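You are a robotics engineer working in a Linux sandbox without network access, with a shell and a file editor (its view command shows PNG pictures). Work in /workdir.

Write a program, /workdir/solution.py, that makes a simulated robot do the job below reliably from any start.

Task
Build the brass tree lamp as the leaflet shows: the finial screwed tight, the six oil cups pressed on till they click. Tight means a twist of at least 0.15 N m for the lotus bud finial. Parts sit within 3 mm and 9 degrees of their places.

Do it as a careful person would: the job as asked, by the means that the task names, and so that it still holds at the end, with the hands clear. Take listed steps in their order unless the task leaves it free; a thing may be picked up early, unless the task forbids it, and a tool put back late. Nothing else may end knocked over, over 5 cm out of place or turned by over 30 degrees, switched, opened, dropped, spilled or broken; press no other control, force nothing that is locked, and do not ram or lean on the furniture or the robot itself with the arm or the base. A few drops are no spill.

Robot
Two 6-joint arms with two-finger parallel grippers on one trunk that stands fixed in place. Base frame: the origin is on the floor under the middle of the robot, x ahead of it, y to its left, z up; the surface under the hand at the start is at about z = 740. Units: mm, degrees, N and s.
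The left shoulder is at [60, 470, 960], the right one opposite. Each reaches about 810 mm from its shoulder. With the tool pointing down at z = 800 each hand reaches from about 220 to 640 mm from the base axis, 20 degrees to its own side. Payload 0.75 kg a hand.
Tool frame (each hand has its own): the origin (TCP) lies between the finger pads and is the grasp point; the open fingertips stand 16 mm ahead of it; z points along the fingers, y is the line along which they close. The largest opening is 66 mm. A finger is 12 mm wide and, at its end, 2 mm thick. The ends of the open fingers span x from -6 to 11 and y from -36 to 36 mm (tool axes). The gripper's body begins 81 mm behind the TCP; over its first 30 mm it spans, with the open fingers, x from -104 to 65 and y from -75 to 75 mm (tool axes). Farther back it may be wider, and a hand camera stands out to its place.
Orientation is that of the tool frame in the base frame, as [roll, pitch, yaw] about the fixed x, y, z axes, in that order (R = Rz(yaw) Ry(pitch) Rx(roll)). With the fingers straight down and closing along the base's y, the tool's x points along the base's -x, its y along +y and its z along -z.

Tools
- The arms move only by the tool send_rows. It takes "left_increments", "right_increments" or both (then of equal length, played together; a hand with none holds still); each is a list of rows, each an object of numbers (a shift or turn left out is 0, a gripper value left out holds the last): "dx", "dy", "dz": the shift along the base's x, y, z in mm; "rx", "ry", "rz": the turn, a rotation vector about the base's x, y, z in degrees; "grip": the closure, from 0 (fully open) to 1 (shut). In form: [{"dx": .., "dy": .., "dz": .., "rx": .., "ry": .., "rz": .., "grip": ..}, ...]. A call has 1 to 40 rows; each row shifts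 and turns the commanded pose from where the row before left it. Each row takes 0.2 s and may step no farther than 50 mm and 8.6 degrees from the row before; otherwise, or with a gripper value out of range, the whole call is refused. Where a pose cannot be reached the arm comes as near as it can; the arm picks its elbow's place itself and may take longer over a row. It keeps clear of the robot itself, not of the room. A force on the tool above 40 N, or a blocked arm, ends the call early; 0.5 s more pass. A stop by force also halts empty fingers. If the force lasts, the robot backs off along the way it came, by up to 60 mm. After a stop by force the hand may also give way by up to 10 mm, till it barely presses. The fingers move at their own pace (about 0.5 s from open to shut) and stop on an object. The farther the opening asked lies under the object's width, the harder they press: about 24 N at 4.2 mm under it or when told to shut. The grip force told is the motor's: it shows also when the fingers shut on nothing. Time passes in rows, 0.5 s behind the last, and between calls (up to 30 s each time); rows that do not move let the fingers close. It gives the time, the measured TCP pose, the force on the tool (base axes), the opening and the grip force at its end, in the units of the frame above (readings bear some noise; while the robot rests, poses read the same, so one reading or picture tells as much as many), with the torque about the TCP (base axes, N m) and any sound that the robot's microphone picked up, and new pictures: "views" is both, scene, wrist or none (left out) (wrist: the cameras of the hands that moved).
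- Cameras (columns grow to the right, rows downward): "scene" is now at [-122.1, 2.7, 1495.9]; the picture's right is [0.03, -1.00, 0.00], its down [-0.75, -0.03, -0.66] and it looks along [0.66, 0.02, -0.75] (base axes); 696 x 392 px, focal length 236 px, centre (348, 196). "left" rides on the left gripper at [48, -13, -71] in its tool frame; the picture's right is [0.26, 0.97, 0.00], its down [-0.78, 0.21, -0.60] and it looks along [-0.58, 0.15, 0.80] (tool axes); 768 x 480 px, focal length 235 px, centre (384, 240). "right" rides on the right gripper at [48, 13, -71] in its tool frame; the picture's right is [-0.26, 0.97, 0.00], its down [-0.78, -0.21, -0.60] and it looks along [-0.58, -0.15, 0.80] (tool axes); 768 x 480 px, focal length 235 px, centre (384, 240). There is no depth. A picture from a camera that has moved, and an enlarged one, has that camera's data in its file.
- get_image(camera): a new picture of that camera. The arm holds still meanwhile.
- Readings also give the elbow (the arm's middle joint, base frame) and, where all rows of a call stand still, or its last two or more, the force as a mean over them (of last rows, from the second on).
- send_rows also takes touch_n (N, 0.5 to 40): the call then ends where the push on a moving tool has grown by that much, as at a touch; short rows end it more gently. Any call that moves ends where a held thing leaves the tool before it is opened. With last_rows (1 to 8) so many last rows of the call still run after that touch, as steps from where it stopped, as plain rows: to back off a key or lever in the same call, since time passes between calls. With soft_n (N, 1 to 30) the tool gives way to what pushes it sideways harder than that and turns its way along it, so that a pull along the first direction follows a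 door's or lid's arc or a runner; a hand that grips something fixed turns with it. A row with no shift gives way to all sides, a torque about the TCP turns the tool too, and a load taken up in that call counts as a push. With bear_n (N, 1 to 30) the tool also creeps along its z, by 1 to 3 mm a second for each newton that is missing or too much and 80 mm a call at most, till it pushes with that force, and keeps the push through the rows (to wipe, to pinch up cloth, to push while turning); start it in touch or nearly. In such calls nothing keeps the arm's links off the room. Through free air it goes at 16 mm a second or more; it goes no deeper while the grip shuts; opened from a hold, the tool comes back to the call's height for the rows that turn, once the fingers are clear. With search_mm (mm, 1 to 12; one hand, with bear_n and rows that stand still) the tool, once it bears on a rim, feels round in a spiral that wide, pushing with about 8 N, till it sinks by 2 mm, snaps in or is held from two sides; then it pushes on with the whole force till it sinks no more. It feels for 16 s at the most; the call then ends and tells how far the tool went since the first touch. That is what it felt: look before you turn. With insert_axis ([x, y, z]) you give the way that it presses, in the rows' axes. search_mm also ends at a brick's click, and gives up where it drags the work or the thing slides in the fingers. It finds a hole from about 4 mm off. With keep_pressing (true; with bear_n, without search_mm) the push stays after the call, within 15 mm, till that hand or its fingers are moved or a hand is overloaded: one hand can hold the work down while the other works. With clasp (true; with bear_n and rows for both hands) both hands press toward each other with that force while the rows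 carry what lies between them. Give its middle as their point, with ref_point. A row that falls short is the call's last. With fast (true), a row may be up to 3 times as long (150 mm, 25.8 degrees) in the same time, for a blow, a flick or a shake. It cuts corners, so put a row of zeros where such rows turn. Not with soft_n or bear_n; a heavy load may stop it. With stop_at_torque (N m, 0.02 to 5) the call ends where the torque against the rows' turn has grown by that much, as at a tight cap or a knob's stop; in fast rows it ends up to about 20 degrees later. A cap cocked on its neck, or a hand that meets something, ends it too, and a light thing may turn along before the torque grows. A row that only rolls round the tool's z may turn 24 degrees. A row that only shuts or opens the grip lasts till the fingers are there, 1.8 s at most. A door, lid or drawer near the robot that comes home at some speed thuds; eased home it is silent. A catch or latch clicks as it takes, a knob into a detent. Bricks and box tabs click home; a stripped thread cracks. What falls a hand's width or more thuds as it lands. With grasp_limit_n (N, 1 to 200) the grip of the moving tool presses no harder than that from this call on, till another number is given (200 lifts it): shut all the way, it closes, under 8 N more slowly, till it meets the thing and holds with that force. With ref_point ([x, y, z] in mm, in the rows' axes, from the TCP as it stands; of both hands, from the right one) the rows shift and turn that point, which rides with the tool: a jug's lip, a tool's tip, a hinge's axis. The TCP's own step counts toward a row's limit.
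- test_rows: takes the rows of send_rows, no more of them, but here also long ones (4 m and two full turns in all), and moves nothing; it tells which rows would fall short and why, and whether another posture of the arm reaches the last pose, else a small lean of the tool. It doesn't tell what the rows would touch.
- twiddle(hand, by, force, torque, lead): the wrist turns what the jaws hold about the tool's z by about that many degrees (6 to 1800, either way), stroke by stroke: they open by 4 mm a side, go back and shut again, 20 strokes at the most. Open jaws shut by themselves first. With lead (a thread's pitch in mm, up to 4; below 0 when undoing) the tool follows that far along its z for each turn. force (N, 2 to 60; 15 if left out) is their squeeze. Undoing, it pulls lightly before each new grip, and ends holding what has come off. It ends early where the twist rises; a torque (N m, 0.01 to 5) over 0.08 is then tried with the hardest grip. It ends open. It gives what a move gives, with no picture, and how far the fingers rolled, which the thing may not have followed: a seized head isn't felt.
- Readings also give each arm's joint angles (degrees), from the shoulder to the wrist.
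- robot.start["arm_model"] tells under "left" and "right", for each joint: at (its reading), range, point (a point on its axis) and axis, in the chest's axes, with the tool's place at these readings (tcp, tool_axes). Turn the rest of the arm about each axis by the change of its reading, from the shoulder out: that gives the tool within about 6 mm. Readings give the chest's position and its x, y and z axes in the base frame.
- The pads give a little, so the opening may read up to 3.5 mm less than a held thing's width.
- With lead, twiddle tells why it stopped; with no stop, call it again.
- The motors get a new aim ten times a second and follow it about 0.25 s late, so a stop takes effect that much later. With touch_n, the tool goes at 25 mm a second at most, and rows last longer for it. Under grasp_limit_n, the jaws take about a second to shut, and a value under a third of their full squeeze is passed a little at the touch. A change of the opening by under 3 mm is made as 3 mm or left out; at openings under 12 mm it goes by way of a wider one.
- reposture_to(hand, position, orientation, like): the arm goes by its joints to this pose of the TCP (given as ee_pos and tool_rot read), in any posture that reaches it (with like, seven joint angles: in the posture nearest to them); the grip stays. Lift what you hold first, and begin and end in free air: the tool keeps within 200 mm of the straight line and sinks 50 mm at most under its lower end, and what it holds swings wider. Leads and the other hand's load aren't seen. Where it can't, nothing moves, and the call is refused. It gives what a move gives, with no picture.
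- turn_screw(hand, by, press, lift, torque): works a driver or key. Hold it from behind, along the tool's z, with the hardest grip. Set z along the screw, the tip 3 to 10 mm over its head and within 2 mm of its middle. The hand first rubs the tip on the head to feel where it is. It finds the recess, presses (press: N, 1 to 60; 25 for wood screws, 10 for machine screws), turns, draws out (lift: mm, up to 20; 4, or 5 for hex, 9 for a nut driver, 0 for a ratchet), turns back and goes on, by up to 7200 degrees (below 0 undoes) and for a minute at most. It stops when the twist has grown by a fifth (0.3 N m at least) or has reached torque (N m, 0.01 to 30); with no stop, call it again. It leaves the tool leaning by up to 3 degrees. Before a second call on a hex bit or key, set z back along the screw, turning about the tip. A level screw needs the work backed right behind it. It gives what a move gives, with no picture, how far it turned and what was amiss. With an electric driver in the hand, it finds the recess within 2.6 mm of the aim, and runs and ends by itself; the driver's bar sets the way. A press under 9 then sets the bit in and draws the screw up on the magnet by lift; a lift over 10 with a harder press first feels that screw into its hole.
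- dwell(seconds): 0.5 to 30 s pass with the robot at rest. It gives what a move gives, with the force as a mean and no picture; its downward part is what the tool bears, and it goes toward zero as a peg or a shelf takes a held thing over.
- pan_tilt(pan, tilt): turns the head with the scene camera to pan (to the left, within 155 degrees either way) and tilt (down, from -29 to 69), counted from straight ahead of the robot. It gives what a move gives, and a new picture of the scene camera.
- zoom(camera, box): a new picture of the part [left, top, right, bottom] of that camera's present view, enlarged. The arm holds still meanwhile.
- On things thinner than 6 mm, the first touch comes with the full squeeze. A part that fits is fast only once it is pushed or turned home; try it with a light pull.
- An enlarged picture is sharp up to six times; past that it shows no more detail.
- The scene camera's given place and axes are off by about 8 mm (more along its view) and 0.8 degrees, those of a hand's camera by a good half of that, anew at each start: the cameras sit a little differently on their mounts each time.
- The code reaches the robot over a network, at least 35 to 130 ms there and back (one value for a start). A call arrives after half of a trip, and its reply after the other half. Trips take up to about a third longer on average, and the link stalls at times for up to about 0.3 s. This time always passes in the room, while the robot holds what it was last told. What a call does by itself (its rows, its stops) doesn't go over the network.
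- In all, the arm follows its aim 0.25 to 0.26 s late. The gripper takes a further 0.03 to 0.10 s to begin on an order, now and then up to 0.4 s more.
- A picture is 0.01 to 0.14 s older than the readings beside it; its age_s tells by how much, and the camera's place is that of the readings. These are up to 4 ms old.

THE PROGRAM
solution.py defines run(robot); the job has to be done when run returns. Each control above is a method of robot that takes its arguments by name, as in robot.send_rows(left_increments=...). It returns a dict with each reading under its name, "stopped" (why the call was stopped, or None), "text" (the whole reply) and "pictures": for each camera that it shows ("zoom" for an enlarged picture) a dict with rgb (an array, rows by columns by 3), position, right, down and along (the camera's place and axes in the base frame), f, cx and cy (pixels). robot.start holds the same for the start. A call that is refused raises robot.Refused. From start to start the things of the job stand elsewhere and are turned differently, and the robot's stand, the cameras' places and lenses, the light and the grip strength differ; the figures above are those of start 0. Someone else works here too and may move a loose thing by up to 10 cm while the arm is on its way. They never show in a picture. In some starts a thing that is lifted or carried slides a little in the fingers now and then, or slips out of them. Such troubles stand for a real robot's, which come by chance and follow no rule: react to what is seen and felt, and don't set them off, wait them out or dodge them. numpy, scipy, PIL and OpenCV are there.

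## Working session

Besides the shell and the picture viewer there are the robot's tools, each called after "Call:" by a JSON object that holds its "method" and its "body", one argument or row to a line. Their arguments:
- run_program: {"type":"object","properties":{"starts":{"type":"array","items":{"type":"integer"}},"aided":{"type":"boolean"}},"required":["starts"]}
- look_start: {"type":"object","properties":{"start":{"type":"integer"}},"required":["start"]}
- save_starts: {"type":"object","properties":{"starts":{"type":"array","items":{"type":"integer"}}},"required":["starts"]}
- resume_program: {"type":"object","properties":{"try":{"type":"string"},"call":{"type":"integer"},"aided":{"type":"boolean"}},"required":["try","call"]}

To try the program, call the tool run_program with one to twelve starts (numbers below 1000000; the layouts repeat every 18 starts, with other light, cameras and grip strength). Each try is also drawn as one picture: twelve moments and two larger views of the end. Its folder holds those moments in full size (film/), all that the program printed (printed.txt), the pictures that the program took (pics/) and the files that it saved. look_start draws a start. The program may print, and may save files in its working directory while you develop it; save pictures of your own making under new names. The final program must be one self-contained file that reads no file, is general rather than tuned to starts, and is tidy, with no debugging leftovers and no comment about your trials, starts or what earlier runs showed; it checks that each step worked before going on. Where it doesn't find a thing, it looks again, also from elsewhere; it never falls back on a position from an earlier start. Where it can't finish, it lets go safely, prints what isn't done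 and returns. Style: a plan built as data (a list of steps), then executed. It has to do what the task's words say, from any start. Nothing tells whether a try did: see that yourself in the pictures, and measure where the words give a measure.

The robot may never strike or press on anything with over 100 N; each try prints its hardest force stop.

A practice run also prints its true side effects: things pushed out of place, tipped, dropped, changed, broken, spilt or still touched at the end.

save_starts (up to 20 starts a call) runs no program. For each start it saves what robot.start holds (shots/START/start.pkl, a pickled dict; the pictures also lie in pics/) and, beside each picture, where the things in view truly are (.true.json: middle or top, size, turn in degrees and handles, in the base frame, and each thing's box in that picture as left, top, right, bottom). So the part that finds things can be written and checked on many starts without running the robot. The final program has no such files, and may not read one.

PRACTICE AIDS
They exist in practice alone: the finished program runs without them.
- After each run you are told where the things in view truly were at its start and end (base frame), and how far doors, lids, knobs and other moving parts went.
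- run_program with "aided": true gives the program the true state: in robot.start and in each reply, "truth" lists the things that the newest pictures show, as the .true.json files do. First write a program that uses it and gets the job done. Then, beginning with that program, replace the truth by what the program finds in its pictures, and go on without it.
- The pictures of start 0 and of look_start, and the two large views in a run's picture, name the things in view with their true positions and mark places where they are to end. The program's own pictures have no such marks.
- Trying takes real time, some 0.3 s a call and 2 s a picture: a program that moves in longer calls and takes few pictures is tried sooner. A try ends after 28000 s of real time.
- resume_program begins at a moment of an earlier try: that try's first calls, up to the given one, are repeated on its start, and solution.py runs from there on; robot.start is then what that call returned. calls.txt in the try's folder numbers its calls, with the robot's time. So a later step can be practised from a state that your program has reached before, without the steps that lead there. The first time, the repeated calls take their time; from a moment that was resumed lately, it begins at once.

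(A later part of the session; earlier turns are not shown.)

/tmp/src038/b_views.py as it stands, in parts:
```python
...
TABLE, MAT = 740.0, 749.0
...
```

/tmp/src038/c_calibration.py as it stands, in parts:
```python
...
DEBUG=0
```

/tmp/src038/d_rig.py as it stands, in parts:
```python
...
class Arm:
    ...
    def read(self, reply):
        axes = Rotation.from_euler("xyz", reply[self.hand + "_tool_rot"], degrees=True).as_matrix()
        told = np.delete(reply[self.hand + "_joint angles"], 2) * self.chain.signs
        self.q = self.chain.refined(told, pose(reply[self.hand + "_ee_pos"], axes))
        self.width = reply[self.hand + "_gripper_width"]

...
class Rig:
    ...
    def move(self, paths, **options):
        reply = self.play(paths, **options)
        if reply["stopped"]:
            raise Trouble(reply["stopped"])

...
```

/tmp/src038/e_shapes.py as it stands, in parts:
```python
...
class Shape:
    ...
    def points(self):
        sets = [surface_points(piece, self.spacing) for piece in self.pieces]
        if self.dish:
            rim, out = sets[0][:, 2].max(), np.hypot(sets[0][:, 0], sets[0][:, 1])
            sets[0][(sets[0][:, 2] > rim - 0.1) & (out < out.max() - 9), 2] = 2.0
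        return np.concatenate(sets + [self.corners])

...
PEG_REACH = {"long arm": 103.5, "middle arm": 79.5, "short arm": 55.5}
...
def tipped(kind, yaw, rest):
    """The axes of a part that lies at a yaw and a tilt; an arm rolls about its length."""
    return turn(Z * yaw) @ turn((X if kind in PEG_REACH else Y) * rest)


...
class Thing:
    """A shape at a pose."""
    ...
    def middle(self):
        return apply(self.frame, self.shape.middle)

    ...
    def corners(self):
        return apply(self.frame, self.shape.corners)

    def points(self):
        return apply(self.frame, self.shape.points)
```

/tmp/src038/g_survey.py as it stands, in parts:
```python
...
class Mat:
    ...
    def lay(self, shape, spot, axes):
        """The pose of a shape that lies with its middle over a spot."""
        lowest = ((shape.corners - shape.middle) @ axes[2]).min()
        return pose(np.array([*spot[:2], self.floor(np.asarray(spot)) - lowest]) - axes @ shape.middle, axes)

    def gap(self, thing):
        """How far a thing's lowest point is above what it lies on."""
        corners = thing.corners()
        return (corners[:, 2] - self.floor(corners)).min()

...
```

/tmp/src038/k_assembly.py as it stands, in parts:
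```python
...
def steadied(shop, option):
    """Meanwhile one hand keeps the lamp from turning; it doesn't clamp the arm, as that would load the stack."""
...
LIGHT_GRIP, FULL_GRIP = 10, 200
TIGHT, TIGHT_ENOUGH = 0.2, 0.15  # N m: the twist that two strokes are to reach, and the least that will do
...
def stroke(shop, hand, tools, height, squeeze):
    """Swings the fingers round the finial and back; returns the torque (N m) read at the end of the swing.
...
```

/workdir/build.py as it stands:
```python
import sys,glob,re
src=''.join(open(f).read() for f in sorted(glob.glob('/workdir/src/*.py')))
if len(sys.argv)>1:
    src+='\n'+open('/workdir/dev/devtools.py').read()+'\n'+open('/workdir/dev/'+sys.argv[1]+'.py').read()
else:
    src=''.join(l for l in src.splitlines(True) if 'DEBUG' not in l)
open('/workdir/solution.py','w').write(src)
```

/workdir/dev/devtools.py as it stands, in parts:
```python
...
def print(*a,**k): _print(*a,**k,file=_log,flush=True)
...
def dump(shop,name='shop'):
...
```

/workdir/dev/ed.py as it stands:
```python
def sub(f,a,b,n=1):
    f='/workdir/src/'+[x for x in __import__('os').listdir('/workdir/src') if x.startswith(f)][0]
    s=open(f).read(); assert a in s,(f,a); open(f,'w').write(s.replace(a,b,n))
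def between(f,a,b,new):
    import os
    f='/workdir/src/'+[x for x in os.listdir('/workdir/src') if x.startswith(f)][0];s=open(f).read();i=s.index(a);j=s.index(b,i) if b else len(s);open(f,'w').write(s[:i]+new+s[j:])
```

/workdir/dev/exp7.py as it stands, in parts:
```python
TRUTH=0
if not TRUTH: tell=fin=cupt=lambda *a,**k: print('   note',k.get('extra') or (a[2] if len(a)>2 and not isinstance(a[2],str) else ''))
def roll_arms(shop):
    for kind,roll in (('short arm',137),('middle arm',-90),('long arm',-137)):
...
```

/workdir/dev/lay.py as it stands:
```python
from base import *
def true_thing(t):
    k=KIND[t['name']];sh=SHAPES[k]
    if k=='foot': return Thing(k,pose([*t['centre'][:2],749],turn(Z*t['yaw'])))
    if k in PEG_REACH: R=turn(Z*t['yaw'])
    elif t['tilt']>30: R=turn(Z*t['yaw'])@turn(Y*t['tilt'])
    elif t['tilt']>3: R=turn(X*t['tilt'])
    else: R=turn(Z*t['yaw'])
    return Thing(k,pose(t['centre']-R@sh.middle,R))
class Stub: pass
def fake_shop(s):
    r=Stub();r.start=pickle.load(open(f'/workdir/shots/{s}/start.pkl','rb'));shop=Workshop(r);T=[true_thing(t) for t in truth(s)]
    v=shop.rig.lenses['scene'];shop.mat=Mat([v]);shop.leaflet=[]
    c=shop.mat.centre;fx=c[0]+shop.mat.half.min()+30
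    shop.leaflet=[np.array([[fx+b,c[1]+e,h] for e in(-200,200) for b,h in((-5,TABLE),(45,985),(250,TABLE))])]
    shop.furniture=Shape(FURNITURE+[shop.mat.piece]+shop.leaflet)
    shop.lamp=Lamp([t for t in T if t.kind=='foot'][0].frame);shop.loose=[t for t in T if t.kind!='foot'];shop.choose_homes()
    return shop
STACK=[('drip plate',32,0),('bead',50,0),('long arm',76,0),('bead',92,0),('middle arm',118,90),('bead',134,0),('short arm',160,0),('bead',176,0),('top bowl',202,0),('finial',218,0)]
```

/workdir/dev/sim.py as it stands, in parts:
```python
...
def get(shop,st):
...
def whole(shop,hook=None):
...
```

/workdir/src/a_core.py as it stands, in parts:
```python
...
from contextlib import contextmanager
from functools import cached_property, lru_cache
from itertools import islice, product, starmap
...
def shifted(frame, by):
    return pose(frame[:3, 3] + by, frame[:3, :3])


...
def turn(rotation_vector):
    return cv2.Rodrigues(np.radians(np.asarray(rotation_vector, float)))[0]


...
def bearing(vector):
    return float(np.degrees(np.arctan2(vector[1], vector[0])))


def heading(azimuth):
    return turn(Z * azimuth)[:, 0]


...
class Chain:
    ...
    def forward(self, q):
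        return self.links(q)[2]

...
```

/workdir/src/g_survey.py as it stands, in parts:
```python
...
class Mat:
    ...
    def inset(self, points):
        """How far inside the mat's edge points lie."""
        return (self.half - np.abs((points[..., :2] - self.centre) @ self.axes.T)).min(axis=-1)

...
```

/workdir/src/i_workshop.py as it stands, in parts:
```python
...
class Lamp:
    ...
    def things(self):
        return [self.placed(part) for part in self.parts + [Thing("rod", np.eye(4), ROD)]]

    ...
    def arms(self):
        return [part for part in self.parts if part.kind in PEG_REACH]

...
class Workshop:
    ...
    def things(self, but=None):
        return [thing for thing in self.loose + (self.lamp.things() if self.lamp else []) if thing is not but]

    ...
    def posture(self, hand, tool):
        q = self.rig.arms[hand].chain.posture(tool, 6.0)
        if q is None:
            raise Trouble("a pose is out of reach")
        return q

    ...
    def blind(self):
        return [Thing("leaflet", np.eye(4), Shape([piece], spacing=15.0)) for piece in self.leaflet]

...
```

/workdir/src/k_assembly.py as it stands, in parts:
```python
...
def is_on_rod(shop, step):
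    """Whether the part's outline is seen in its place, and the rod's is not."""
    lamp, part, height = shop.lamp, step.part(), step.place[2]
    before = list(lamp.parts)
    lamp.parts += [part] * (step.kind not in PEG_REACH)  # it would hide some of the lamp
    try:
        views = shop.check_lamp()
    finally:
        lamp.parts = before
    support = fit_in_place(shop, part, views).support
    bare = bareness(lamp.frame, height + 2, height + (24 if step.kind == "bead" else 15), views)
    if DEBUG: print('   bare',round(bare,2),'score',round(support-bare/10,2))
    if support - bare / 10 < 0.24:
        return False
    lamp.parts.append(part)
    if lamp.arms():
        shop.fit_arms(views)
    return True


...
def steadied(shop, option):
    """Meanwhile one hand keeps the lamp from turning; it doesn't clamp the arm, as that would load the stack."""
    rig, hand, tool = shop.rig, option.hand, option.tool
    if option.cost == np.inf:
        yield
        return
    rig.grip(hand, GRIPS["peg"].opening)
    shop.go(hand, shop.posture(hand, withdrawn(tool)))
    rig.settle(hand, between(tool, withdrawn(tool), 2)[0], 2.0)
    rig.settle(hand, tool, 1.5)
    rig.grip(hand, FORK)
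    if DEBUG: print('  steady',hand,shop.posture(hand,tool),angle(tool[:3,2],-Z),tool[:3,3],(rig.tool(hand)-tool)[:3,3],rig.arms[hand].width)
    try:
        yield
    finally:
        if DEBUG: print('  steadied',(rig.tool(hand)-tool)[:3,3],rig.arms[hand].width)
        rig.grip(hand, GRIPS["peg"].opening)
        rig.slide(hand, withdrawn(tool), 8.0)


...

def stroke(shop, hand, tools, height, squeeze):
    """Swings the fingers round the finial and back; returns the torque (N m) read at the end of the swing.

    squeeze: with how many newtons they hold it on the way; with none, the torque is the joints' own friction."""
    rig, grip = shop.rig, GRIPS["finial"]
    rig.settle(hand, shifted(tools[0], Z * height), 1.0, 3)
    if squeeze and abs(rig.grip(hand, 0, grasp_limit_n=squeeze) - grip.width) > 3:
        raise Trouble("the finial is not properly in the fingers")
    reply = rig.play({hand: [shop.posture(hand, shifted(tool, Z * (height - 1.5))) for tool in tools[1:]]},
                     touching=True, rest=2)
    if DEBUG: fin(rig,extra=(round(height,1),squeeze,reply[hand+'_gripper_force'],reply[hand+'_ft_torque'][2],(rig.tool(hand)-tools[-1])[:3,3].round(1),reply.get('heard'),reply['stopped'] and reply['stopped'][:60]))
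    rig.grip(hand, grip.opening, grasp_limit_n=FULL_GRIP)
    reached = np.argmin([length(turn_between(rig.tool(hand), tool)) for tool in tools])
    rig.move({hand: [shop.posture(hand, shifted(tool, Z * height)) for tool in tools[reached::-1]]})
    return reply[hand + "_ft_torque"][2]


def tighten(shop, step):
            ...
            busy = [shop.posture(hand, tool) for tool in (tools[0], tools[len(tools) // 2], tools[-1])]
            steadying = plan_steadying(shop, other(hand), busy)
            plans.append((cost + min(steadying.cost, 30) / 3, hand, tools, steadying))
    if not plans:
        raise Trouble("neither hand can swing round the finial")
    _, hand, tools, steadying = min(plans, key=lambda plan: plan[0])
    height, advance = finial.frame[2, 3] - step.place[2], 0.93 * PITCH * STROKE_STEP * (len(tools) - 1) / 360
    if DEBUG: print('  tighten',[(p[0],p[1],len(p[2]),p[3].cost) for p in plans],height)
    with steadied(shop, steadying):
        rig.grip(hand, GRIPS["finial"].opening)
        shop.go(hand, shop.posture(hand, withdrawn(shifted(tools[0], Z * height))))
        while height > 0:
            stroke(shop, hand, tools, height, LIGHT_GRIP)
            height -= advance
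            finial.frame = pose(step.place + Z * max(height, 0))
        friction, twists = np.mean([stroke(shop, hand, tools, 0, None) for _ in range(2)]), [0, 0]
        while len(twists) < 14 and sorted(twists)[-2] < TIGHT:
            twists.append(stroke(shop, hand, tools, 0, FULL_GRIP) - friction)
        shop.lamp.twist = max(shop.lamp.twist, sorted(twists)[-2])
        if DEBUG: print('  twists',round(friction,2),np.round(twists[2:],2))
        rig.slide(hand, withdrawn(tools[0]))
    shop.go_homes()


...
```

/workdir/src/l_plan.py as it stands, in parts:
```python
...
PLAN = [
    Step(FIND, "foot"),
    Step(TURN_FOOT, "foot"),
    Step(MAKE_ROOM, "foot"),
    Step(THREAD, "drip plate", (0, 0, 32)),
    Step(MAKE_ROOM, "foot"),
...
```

```bash
cd /workdir; for s in 54 38 40 44; do echo == $s; ./tr 038_start$s 13 15 170 | grep -v "slide\|rod \[" | tail -42 | cut -c1-130 | grep "note\|steady\|steadied\|lamp \[\|arms\|placed" | awk '{printf "%s\n",$0}' | sed 's/None, None)//' | tail -36; done | head -120
```

```text
== 54
 steady right [ 44.8 50.76 56.8 30.71 49.49 -58.09] 34.999999999999986 [459.91 36.49 849.23] [-0.15 0.86 3.09] 23.8
 note ((6.0), 10, 9.6, 0.06, ([-0.4, -1.1, 4.6]), 
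 note ((5.7), 10, 8.3, 0.08, ([-0.4, -1.5, 3.7]), 
 note ((5.5), 10, 8.1, 0.09, ([-0.5, -2.8, 5.2]), 
 note ((5.2), 10, 8.9, 0.08, ([-0.6, -1.7, 5.1]), 
 note ((5.0), 10, 8.6, 0.08, ([-0.5, -0.9, 3.5]), 
 note ((4.7), 10, 8.0, 0.06, ([-0.7, -0.8, 1.1]), 
 note ((4.5), 10, 8.2, 0.06, ([-0.6, -1.2, 1.5]), 
 note ((4.2), 10, 8.8, 0.05, ([-0.7, -1.2, 3.1]), 
 note ((4.0), 10, 7.7, 0.1, ([-0.7, -1. , 1. ]), 
 note ((3.7), 10, 7.9, 0.05, ([-0.8, -1.7, 2.6]), 
 note ((3.5), 10, 9.0, 0.03, ([-0.7, -1.9, 2.8]), 
 note ((3.2), 10, 8.1, 0.1, ([-0.9, -1.4, 2. ]), 
 note ((3.0), 10, 9.2, 0.02, ([-0.7, -2. , 5.6]), 
 note ((2.7), 10, 7.8, 0.09, ([-0.5, -1.3, 1.9]), 
 note ((2.5), 10, 8.2, 0.07, ([-0.7, -2.4, 1.3]), 
 note ((2.2), 10, 9.2, 0.08, ([-0.5, -1.9, 0.9]), 
 note ((2.0), 10, 8.8, 0.11, ([-0.8, -2. , 1.9]), 
 note ((1.7), 10, 8.4, 0.09, ([-0.7, -1.3, -1.1]), 
 note ((1.5), 10, 8.9, 0.06, ([-1. , -2. , 1.1]), 
 note ((1.2), 10, 8.7, 0.05, ([-0.9, -1.8, 1.6]), 
 note ((1.0), 10, 8.2, 0.09, ([-0.7, -1.4, -1. ]), 
 note ((0.7), 10, 8.2, 0.04, ([-0.9, -1.9, 1.2]), 
 note ((0.5), 10, 9.0, 0.1, ([-0.7, -1.4, 0.4]), 
 note ((0.2), 10, 8.4, 0.15, ([-0.6, -0.4, -0.7]), 
 note (0, None, 0.0, 0.06, ([ 1.2, 2. , -1.3]), 
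 note (0, None, 0.0, 0.01, ([ 0.8, 1.1, -2.3]), 
 note (0, 200, 32.8, 0.14, ([-0.7, -1.3, 1. ]), 
 note (0, 200, 32.4, 0.28, ([-2.2, -1.2, 1.2]), 
 note (0, 200, 32.9, 0.25, ([-6.4, -7.7, 0.2]), 
 steadied [ 3.4 2.07 22.34] 23.8
 lamp [458.62 139.33 748.44] 176.0 3 0 [194.] [282.] [-6. -2.1 -0.3 0. -0. 0. -0.2 0.1 0.8 -0.4 -0.3 0.3]
 lamp [458.33 139.02 748.46] 176.0 3 0 [196.] [275.] [-0.3 -0.3 0. 0. -0. 0. 0.2 0.5 0.8 -0.2 -0.6 0. ]
 lamp [458.26 139.04 748.38] 176.0 3 0 [199.] [272.] [-0.1 0. -0.1 0. -0. 0. 0.2 0.4 0.7 -0.2 -0.6 -0. ]
 arms [177.4, -92.3, 177.1] [209. 195. 211.] [280. 235. 280.] [-0.2 0.2 0.2 0. -0. 1.9 0. 0. -0. 0.1 -0. 1.4 -0.2 0.1 0. -0. -0.2 
 placed finial 0.76 [312.] [-0.1 0.5 -0.7 -0. -0.3 0.5]
== 38
 note ((6.0), 10, 9.3, 0.09, ([1.7, 0.2, 5.4]), 
 note ((5.7), 10, 8.4, 0.09, ([0.7, 0. , 2. ]), 
 note ((5.5), 10, 8.7, 0.08, ([0.9, 0.1, 3.4]), 
 note ((5.2), 10, 8.1, 0.09, ([0.6, 0.2, 1.3]), 
 note ((5.0), 10, 9.1, 0.15, ([0.2, 0.3, 1.3]), 
 note ((4.7), 10, 8.6, 0.08, ([1. , 0.1, 9.3]), 
 note ((4.5), 10, 8.6, 0.11, ([ 0.5, -0. , 4.9]), 
 note ((4.2), 10, 8.8, 0.06, ([ 0.1, -0.1, 3.8]), 
 note ((4.0), 10, 8.6, 0.09, ([0.7, 0.1, 2.3]), 
 note ((3.7), 10, 8.2, 0.07, ([0.6, 0.2, 0.1]), 
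 note ((3.5), 10, 8.5, 0.08, ([1.5, 0.3, 5.1]), 
 note ((3.2), 10, 8.4, 0.07, ([ 0.5, 0.3, -0.1]), 
 note ((3.0), 10, 8.9, 0.12, ([ 0.5, 0.2, -0.2]), 
 note ((2.7), 10, 7.9, 0.09, ([-0.1, 0.3, -1.7]), 
 note ((2.5), 10, 8.1, 0.09, ([0.7, 0.4, 0.4]), 
 note ((2.2), 10, 8.4, 0.07, ([ 0.6, 0.5, -1.7]), 
 note ((2.0), 10, 9.1, 0.07, ([0.6, 0.5, 0.7]), 
 note ((1.7), 10, 8.6, 0.08, ([ 0.9, 0.6, -2.5]), 
 note ((1.5), 10, 8.8, 0.08, ([1.1, 0.4, 2.8]), 
 note ((1.2), 10, 8.1, 0.06, ([ 1.5, 0.3, -1. ]), 
 note ((1.0), 10, 8.7, 0.09, ([2.1, 0.5, 7.3]), 
 note ((0.7), 10, 7.6, 0.08, ([ 0.7, 0.3, -0.8]), 
 note ((0.5), 10, 7.9, 0.11, ([ 0.9, 0.2, -1.1]), 
 note ((0.2), 10, 9.2, 0.12, ([1.1, 0.3, 2. ]), 
 note (0, None, 0.0, 0.06, ([ 0.9, -0.4, -1.3]), 
 note (0, None, 0.0, 0.09, ([ 0.2, 0.6, -2.1]), 
 note (0, 200, 32.7, 0.2, ([1.5, 0.5, 0.9]), 
 note (0, 200, 33.2, 0.2, ([0.4, 0.6, 0.6]), 
 note (0, 200, 32.1, 0.25, ([ 3.2, -0.1, 3. ]), 
 note (0, 200, 32.8, 0.33, ([ 6.4, -2.8, 2.6]), 
 note (0, 200, 32.9, 0.36, ([ 7.1, -3. , 2.5]), 
 steadied [ 2.24 -2.3 -5.2 ] 23.8
 lamp [478.19 11.08 750.22] 78.0 3 0 [201.] [296.] [-0.5 -1.6 0.2 0. 0. -0. -0.4 0.3 0.2 0.1 0.5 0.5]
 lamp [478.1 10.86 750.27] 78.0 3 0 [207.] [299.] [-0.1 -0.2 0. 0. 0. -0. -0.3 0.1 0.2 0.1 0.3 0.5]
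 arms [76.9, 165.0, 74.0] [164. 195. 176.] [216. 246. 222.] [-0.2 0.1 0.1 0.1 0. -1.9 -0. 0.4 0.1 -0. 0. -2.4 0.3 -0.2 -0.8 -0.1 0
 placed finial 0.79 [310.] [ 0.3 -0. -1.6 -0. -0.1 -0. ]
== 40
 steady left [-29.65 43.04 68.29 -26.88 64.07 -94.91] 25.000000000000004 [498.76 126.76 848.12] [ 0.93 -0.9 -0.54] 23.8
 note ((6.0), 10, 8.9, 0.11, ([-1.4, 1.8, 7.8]), 
 note ((5.7), 10, 9.6, 0.08, ([-1.1, 1.6, 6.1]), 
 note ((5.5), 10, 8.7, 0.13, ([-0.6, 1.9, 8.2]), 
 note ((5.2), 10, 9.3, 0.1, ([-2. , 1.8, 8.3]), 
 note ((5.0), 10, 9.2, 0.09, ([-0.4, 2. , 4.4]), 
 note ((4.7), 10, 8.2, 0.1, ([-1.2, 2. , 7.2]), 
 note ((4.5), 10, 9.3, 0.1, ([-0.7, 2. , 3.2]), 
 note ((4.2), 10, 8.8, 0.12, ([-0.4, 2. , 5.9]), 
 note ((4.0), 10, 9.1, 0.1, ([-1.6, 2. , 3.5]), 
 note ((3.7), 10, 9.4, 0.15, ([-0.6, 2.1, 3.3]), 
 note ((3.5), 10, 8.7, 0.1, ([-1.8, 2.4, 2.7]), 
 note ((3.2), 10, 8.5, 0.08, ([-1.1, 2.3, 5.1]), 
 note ((3.0), 10, 9.0, 0.11, ([-1.2, 2.2, 0.7]), 
 note ((2.7), 10, 9.1, 0.12, ([-1.2, 2.2, 5.5]), 
 note ((2.5), 10, 8.6, 0.11, ([-1.4, 2.1, 3.2]), 
 note ((2.2), 10, 8.5, 0.1, ([-0.2, 2.2, 0.8]), 
 note ((2.0), 10, 8.1, 0.05, ([-1.4, 2.4, 2.4]), 
 note ((1.7), 10, 9.4, 0.1, ([-1.2, 2.6, 1.8]), 
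 note ((1.5), 10, 8.9, 0.09, ([-1.4, 2.4, 2. ]), 
 note ((1.2), 10, 8.8, 0.09, ([-1.5, 2.4, -1.3]), 
 note ((1.0), 10, 9.1, 0.13, ([-1.5, 2.3, 0.5]), 
 note ((0.7), 10, 9.3, 0.12, ([-1.1, 2.3, 2.1]), 
 note ((0.5), 10, 8.6, 0.1, ([-1.7, 2.2, 0.4]), 
 note ((0.2), 10, 9.8, 0.09, ([-1.6, 2.4, -0.4]), 
 note (0, None, 0.0, 0.03, ([-0.5, 1.5, -1.7]), 
 note (0, None, 0.2, 0.05, ([-0.7, 1.8, -1.4]), 
 note (0, 200, 32.7, 0.15, ([-1.6, 3.5, -0.4]), 
 note (0, 200, 33.4, 0.19, ([-2.3, 3. , 1.1]), 
 note (0, 200, 33.2, 0.26, ([-3.1, 3.2, 1.5]), 
 note (0, 200, 32.8, 0.26, ([-1.8, 2.8, 3.2]), 
 steadied [ 0.63 -1.03 -6.45] 24.1
 lamp [472.85 21.75 750. ] 76.5 3 0 [200.] [292.] [ 0.1 1. -0. -0. 0. -0. 0.5 0.8 0.6 -0.8 -1. 0.3]
 lamp [472.84 21.84 749.98] 76.5 3 0 [208.] [293.] [-0. 0.1 -0. -0. 0. 0. 0.4 0.8 0.5 -0.8 -1. 0.2]
 arms [73.3, 163.2, 72.6] [144. 202. 189.] [211. 255. 243.] [-0. 0.2 -0.4 -0.3 0.1 -2.9 -0.5 0.2 -0.1 -0. -0.1 -3.2 -0.1 0. -0.4 -
 placed finial 0.79 [310.] [ 0.2 0.6 -1.5 -0.2 -0.2 0.4]
== 44
 arms [75.3, 165.3, 75.2] [161. 194. 196.] [218. 244. 250.] [-0.4 0.4 -0.1 -0.1 0.1 0. -0.3 -0. 0.2 -0. -0.1 0. 0.1 0. -0.1 -0.2 0
 steady left [-27.97 45. 67.88 -38.43 63.91 93.17] 35.0 [499.85 110.11 849.45] [ 1.33 -0.71 0.11] 24.0
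 note ((6.0), 10, 8.5, 0.11, ([ 1.7, -0.7, 5.8]), 
 note ((5.7), 10, 7.9, 0.07, ([ 0.5, -0.7, 3.7]), 
 note ((5.5), 10, 8.7, 0.08, ([ 1. , -0.5, 3. ]), 
 note ((5.2), 10, 8.2, 0.1, ([ 0.9, -0.4, 5.5]), 
 note ((5.0), 10, 8.3, 0.1, ([ 0.9, -0.4, 7.4]), 
 note ((4.7), 10, 8.3, 0.12, ([ 1.5, -0.5, 1.8]), 
```

```bash
cd /workdir; cat /tmp/a1.txt; ./tr 038_start906 8 9 140 | grep -v "slide\|rod \[\|lamp \[" | head -30;  ./tr 038_start906 10 11 140 | grep -v "slide\|rod \[\|lamp \[" | head -30
```

```text
038_start54 6s 16 [0.9 0.2 0.2] [0.9 1.3 0.7] []
038_start55 6s 16 [9.3 0.2 0.2] [1.  0.8 0.7] []
038_start38 6s 16 [-1. -3.  0.] [0.8 0.8 0.5] []
038_start39 6s 16 [-1.8 -1.7  0.6] [1.3 1.2 0.5] []
038_start40 6s 16 [-5.4  1.8  0.5] [1.6 1.1 1. ] []
037_start41 6s 16 [-0.9 -0.5  0.1] [0.5 0.6 0.4] []
038_start906 6s 16 [-2.3  5.3  0.1] [3.8 1.2 0.5] []
036_start25 7s 16 [ 0.8 -3.   0.4] [1.1 1.1 0.6] []
038_start44 6s 16 [ 0.9 -3.6  0.3] [3.2 1.4 0.8] []
STEP 8 put the middle arm on the rod at (0, 0, 118) call 344 cpu 88
 choose middle arm [506. 140. 762.] {}
 relay middle arm [506. 140. 762.] left 6.5 [385. 85. 762.] 0 80
 closely middle arm ['left', 'right', 'scene'] [509.6 142. 761.4] [ 3.7 2.3 -0.1] 0.0 0.06 [434.] 0
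Trouble (put the middle arm on the rod at (0, 0, 118)): the middle arm is not where it was
 arms [90.0] [165.] [211.] [-0.2 0.1 -0.4 -0. 0. -0. 0.3 -0.5 -0. -0.3 0.1 -0.2]
 placed middle arm 0.11 [494.] [-0. 0.1 1.1 -0.1 0.2 1.2]
 bare 3.34 score -0.22
672 ('middle arm', ([457., 159., 762.]), 0, (0.55), ([155.]))
 choose middle arm [457. 159. 762.] {}
 relay middle arm [457. 159. 762.] left 7.9 [385. 55. 762.] 0 40
 closely middle arm ['left', 'right'] [457.7 157.7 762.1] [ 0.4 -1. 0.5] 0.2 0.71 [342.] 2546
 closely middle arm ['left'] [458. 158.1 762.1] [ 0.3 0.5 -0. ] 0.3 0.62 [170.] 1151
 rival middle arm 0 0.61 1157
 gripped 23.4 [ 0.78 -0.95 0.26]
 choose middle arm [385. 55. 762.] {'r-40': ((3.0), (2.4), 28), 'r-30': ((2.6), (2.5), 28), 'r-20': ((2.7), (2.9), 28), 'r20': ((1.8), (2.3)
 closely middle arm ['left', 'right'] [384.7 56.7 761.7] [-0.5 1.3 0.2] 0.0 0.65 [300.] 2874
 closely middle arm ['left', 'right'] [385. 56.4 761.8] [ 0.3 -0.3 0.2] 0.1 0.62 [241.] 2237
 rival middle arm 0 0.62 2243
 gripped 23.4 [ 0.82 0.61 -0.18]
 find middle arm 0.68 [313.] [-0.8 -0. -0.7 0. -0.3 0.2]
 load middle arm 0.65 [0.5 0.4 0.6 0. 0. 0. 0.4 0.4 0.5 0.5 0.1 0.2]
 find middle arm 0.68 [312.] [ 0.2 0. -0.2 0. 0. 0.1]
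 load middle arm 0.66 [0.4 0.4 0.6 0. 0. 0. 0.4 0.4 0.5 0.5 0.1 0.2]
 arms [90.0] [159.] [212.] [-0.1 0.2 -0.5 0.1 0. 0. 0.3 -0.6 -0. -0.3 0.2 -0.2]
 placed middle arm 0.7 [496.] [ 0.1 -0.1 -0.7 -0.1 -0.2 -0.1]
 bare 1.34 score 0.57
 arms [90.1, -179.1] [153. 264.] [189. 379.] [-0.1 0.3 -0.2 0.1 0. 0. 0.1 -0.3 -0.3 0. -0.2 -0.1 0.4 -0.7 -0.1 -0.1 0.6 -0.1]
STEP 10 put the short arm on the rod at (0, 0, 160) call 484 cpu 103
 choose short arm [451. 260. 762.] {}
 relay short arm [451. 260. 762.] left 10.6 [325. 10. 762.] 0 0
 closely short arm ['left', 'right'] [453.1 261.4 759.4] [ 1.9 1.9 -2.2] 2.7 0.36 [282.] 948
 rival short arm 134 0.74 1961
Trouble (put the short arm on the rod at (0, 0, 160)): what was taken for a short arm looks different from close by
 arms [90.1, -179.1] [147. 235.] [187. 318.] [-0. 0.2 -0.2 0. 0. 0. -0. -0.2 -0.1 0. -0.3 0. 0.3 -0.6 0. 0. 0.6 -0.4]
 placed short arm 0.12 [417.] [-0.4 0. 0.5 -0.2 0. 0.1]
 bare 4.44 score -0.32
 choose short arm [454. 261. 759.] {}
 relay short arm [454. 261. 759.] left 3.6 [385. 190. 761.] 90 0
 closely short arm ['left', 'right', 'scene'] [453. 259.8 759.6] [-0.5 -0.7 0.7] 133.1 0.69 [439.] 2556
 closely short arm ['left', 'right', 'scene'] [452.9 259.8 759. ] [-0.2 -0. -0.5] 133.4 0.69 [425.] 2520
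 gripped 23.4 [-0.24 -0.37 -0.26]
 choose short arm [385. 188. 761.] {}
 relay short arm [385. 188. 761.] left 6.6 [445. 130. 762.] 0 0
 closely short arm ['left', 'right', 'scene'] [383.9 186.4 761.3] [-1.4 -2. 0.3] 89.6 0.68 [373.] 2149
 closely short arm ['left'] [384.2 186.5 761.3] [ 0.3 0.1 -0. ] 90.2 0.61 [147.] 784
 rival short arm 90 0.61 787
 gripped 23.4 [0.07 0.03 0.21]
 choose short arm [444. 130. 762.] {'l50': ((2.5), (1.7), 14), 'l60': ((2.6), (1.7), 14)}
 closely short arm ['left', 'right'] [442.1 127.5 761.5] [-2.1 -2.9 -0. ] 0.2 0.7 [209.] 1421
 closely short arm ['left'] [444.2 127.9 759.6] [ 2.1 0.3 -1.9] 0.2 0.6 [100.] 774
 rival short arm 0 0.62 786
 gripped 23.4 [ 0.09 -0.42 -0.46]
 find short arm 0.62 [212.] [-1. 0.4 0.9 -0.6 -0.1 0.2]
 load short arm 0.62 [0.3 0.6 0.6 0. 0. 0. 0.3 0.5 0.4 0.3 0.4 0.2]
 find short arm 0.63 [214.] [ 0. 0. 0.1 -0.1 -0. -0.1]
 load short arm 0.6 [0.3 0.6 0.7 0. 0. 0. 0.3 0.5 0.4 0.3 0.4 0.2]
 wiggle short arm 1.0 9.812953130933238
```

```bash
cd /workdir/dev; export OMP_NUM_THREADS=1; python3 - <<'E'
from ed import *
sub('k','''    """Meanwhile one hand keeps the lamp from turning; it doesn't clamp the arm, as that would load the stack."""
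    rig, hand, tool = shop.rig, option.hand, option.tool
    if option.cost == np.inf:
        yield
        return''','''    """Meanwhile one hand keeps the lamp from turning; it doesn't clamp the arm, as that would load the stack.

    Gives the path that brings this hand back to its place, from which its joints slowly creep away."""
    rig, hand, tool = shop.rig, option.hand, option.tool
    if option.cost == np.inf:
        yield {}
        return''')
sub('k','''    try:
        yield
    finally:
        if DEBUG: print('  steadied\'''','''    try:
        yield {hand: [shop.posture(hand, tool)]}
    finally:
        if DEBUG: print('  steadied\'''')
sub('k','def stroke(shop, hand, tools, height, squeeze):','def stroke(shop, hand, tools, steadying, height, squeeze):')
sub('k','''    rig.move({hand: [shop.posture(hand, shifted(tool, Z * height)) for tool in tools[reached::-1]]})''','''    rig.move({hand: [shop.posture(hand, shifted(tool, Z * height)) for tool in tools[reached::-1]], **steadying})''')
sub('k','''    with steadied(shop, steadying):
''','''    with steadied(shop, steadying) as staying:
        swing = partial(stroke, shop, hand, tools, staying)
''')
sub('k','''            stroke(shop, hand, tools, height, LIGHT_GRIP)''','''            swing(height, LIGHT_GRIP)''')
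sub('k','''        friction, twists = np.mean([stroke(shop, hand, tools, 0, None) for _ in range(2)]), [0, 0]
        while len(twists) < 14 and sorted(twists)[-2] < TIGHT:
            twists.append(stroke(shop, hand, tools, 0, FULL_GRIP) - friction)''','''        friction, twists = np.mean([swing(0, None) for _ in range(2)]), []
        while len(twists) < 5 or len(twists) < 12 and sorted(twists)[-2] < TIGHT:
            twists.append(swing(0, FULL_GRIP) - friction)''')
sub('k',"np.round(twists[2:],2)","np.round(twists,2)")
sub('a','cached_property, lru_cache','cached_property, lru_cache, partial')
sub('k',"reply.get('heard'),reply['stopped'] and reply['stopped'][:60]))","reply.get('heard'),reply['stopped'] and reply['stopped'][:60],[(rig.tool(h)-rig.arms[h].chain.forward(p[0]))[:3,3].round(1) for h,p in steadying.items()]))")
s=open('exp7.py').read()
s=s.replace("TRUTH=0\nif not TRUTH: tell=fin=cupt=lambda *a,**k: print('   note',k.get('extra') or (a[2] if len(a)>2 and not isinstance(a[2],str) else ''))","""TRUTH=1
_fin=fin
tell=fin=cupt=lambda *a,**k: print('   note',k.get('extra') or (a[2] if len(a)>2 and not isinstance(a[2],str) else ''))
if TRUTH: fin=lambda rig,extra:_fin(rig,extra=extra) if extra[0]<3.3 or extra[0]==6 else print('   note',extra)""")
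open('exp7.py','w').write(s)
E
cat > mc.py <<'E'
from sim import *
import copy
def perturb(shop,t,rng,mode):
  others=KDTree(np.concatenate([o.points() for o in shop.things(but=t)+shop.blind()]));low=others.data[others.data[:,2]<MAT+45];others=KDTree(low[:,:2])
  for _ in range(100):
    far=rng.uniform(30,100) if mode=='move' else rng.uniform(0,70);spot=t.middle+far*heading(rng.uniform(0,360))
    if mode=='move': axes=turn(Z*rng.uniform(-30,30))@t.frame[:3,:3]
    else: axes=tipped(t.kind,rng.uniform(0,360) if t.kind not in PEG_REACH else bearing(t.frame[:3,0])+rng.uniform(-40,40),rng.choice([r for r in t.shape.rests if r or len(t.shape.rests)==1]))
    n=Thing(t.kind,shop.mat.lay(t.shape,spot,axes))
    if others.query(n.corners()[:,:2])[0].min()>(8 if mode=='move' else 2) and spot[0]>shop.mat.centre[0]-shop.mat.half.min()-45 and shop.mat.gap(n)>-3 and others.query(spot[:2])[0]>10: return n
for s in sys.argv[2:]:
  rng=np.random.default_rng(int(s)+100*int(sys.argv[1]))
  def hook(shop,st,out):
    C=[t for t in shop.loose if t.kind==st.kind]
    if not C: return
    for mode in ('move','slip'):
      t=C[rng.integers(len(C))];n=perturb(shop,t,rng,mode)
      if n is None: continue
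      keep=list(shop.loose);shop.loose=[Thing(o.kind,o.frame) if o.kind!=st.kind else Thing('x',o.frame,o.shape) for o in keep if o is not t]+[n];f0=n.frame.copy();t0=time.time()
      r=get(shop,st);shop.loose=keep
      n.frame=f0
      print('BAD' if 'FAIL' in r else 'ok',s,PLAN.index(st),mode,n.kind,n.middle.round(),round(n.tilt),round(bearing(f0[:3,0])),'lamp',(n.middle-shop.lamp.frame[:3,3])[:2].round(),'inset',round(shop.mat.inset(n.middle)),r,round(time.time()-t0),flush=True)
      if 'FAIL' in r: pickle.dump((s,PLAN.index(st),shop.lamp.frame,[(o.kind,o.frame) for o in keep if o is not t],(n.kind,f0)),open(f'/tmp/mc_{sys.argv[1]}_{s}_{PLAN.index(st)}_{mode}.pkl','wb'))
  whole(fake_shop(int(s)),hook)
E
cd ..; python3 build.py exp7; cd dev; nohup nice python3 mc.py 0 0 1 2 3 4 5 6 7 8 9 10 11 12 13 14 15 16 17 > /tmp/mc0.txt 2>&1 &
sleep 45; cat /tmp/mc0.txt
```

```text
ok 0 3 move drip plate [512.  18. 758.] 0 50 lamp [  49. -123.] inset 76 dr:l60 2
ok 0 3 slip drip plate [521. -57. 758.] 0 -31 lamp [  58. -198.] inset 64 dr:r60 2
ok 0 5 move bead [235. 304. 753.] 0 49 lamp [-228.  163.] inset -48 be:l40 4
ok 0 5 slip bead [370. 327. 762.] 90 -51 lamp [-93. 186.] inset 86 be:l80 4
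```

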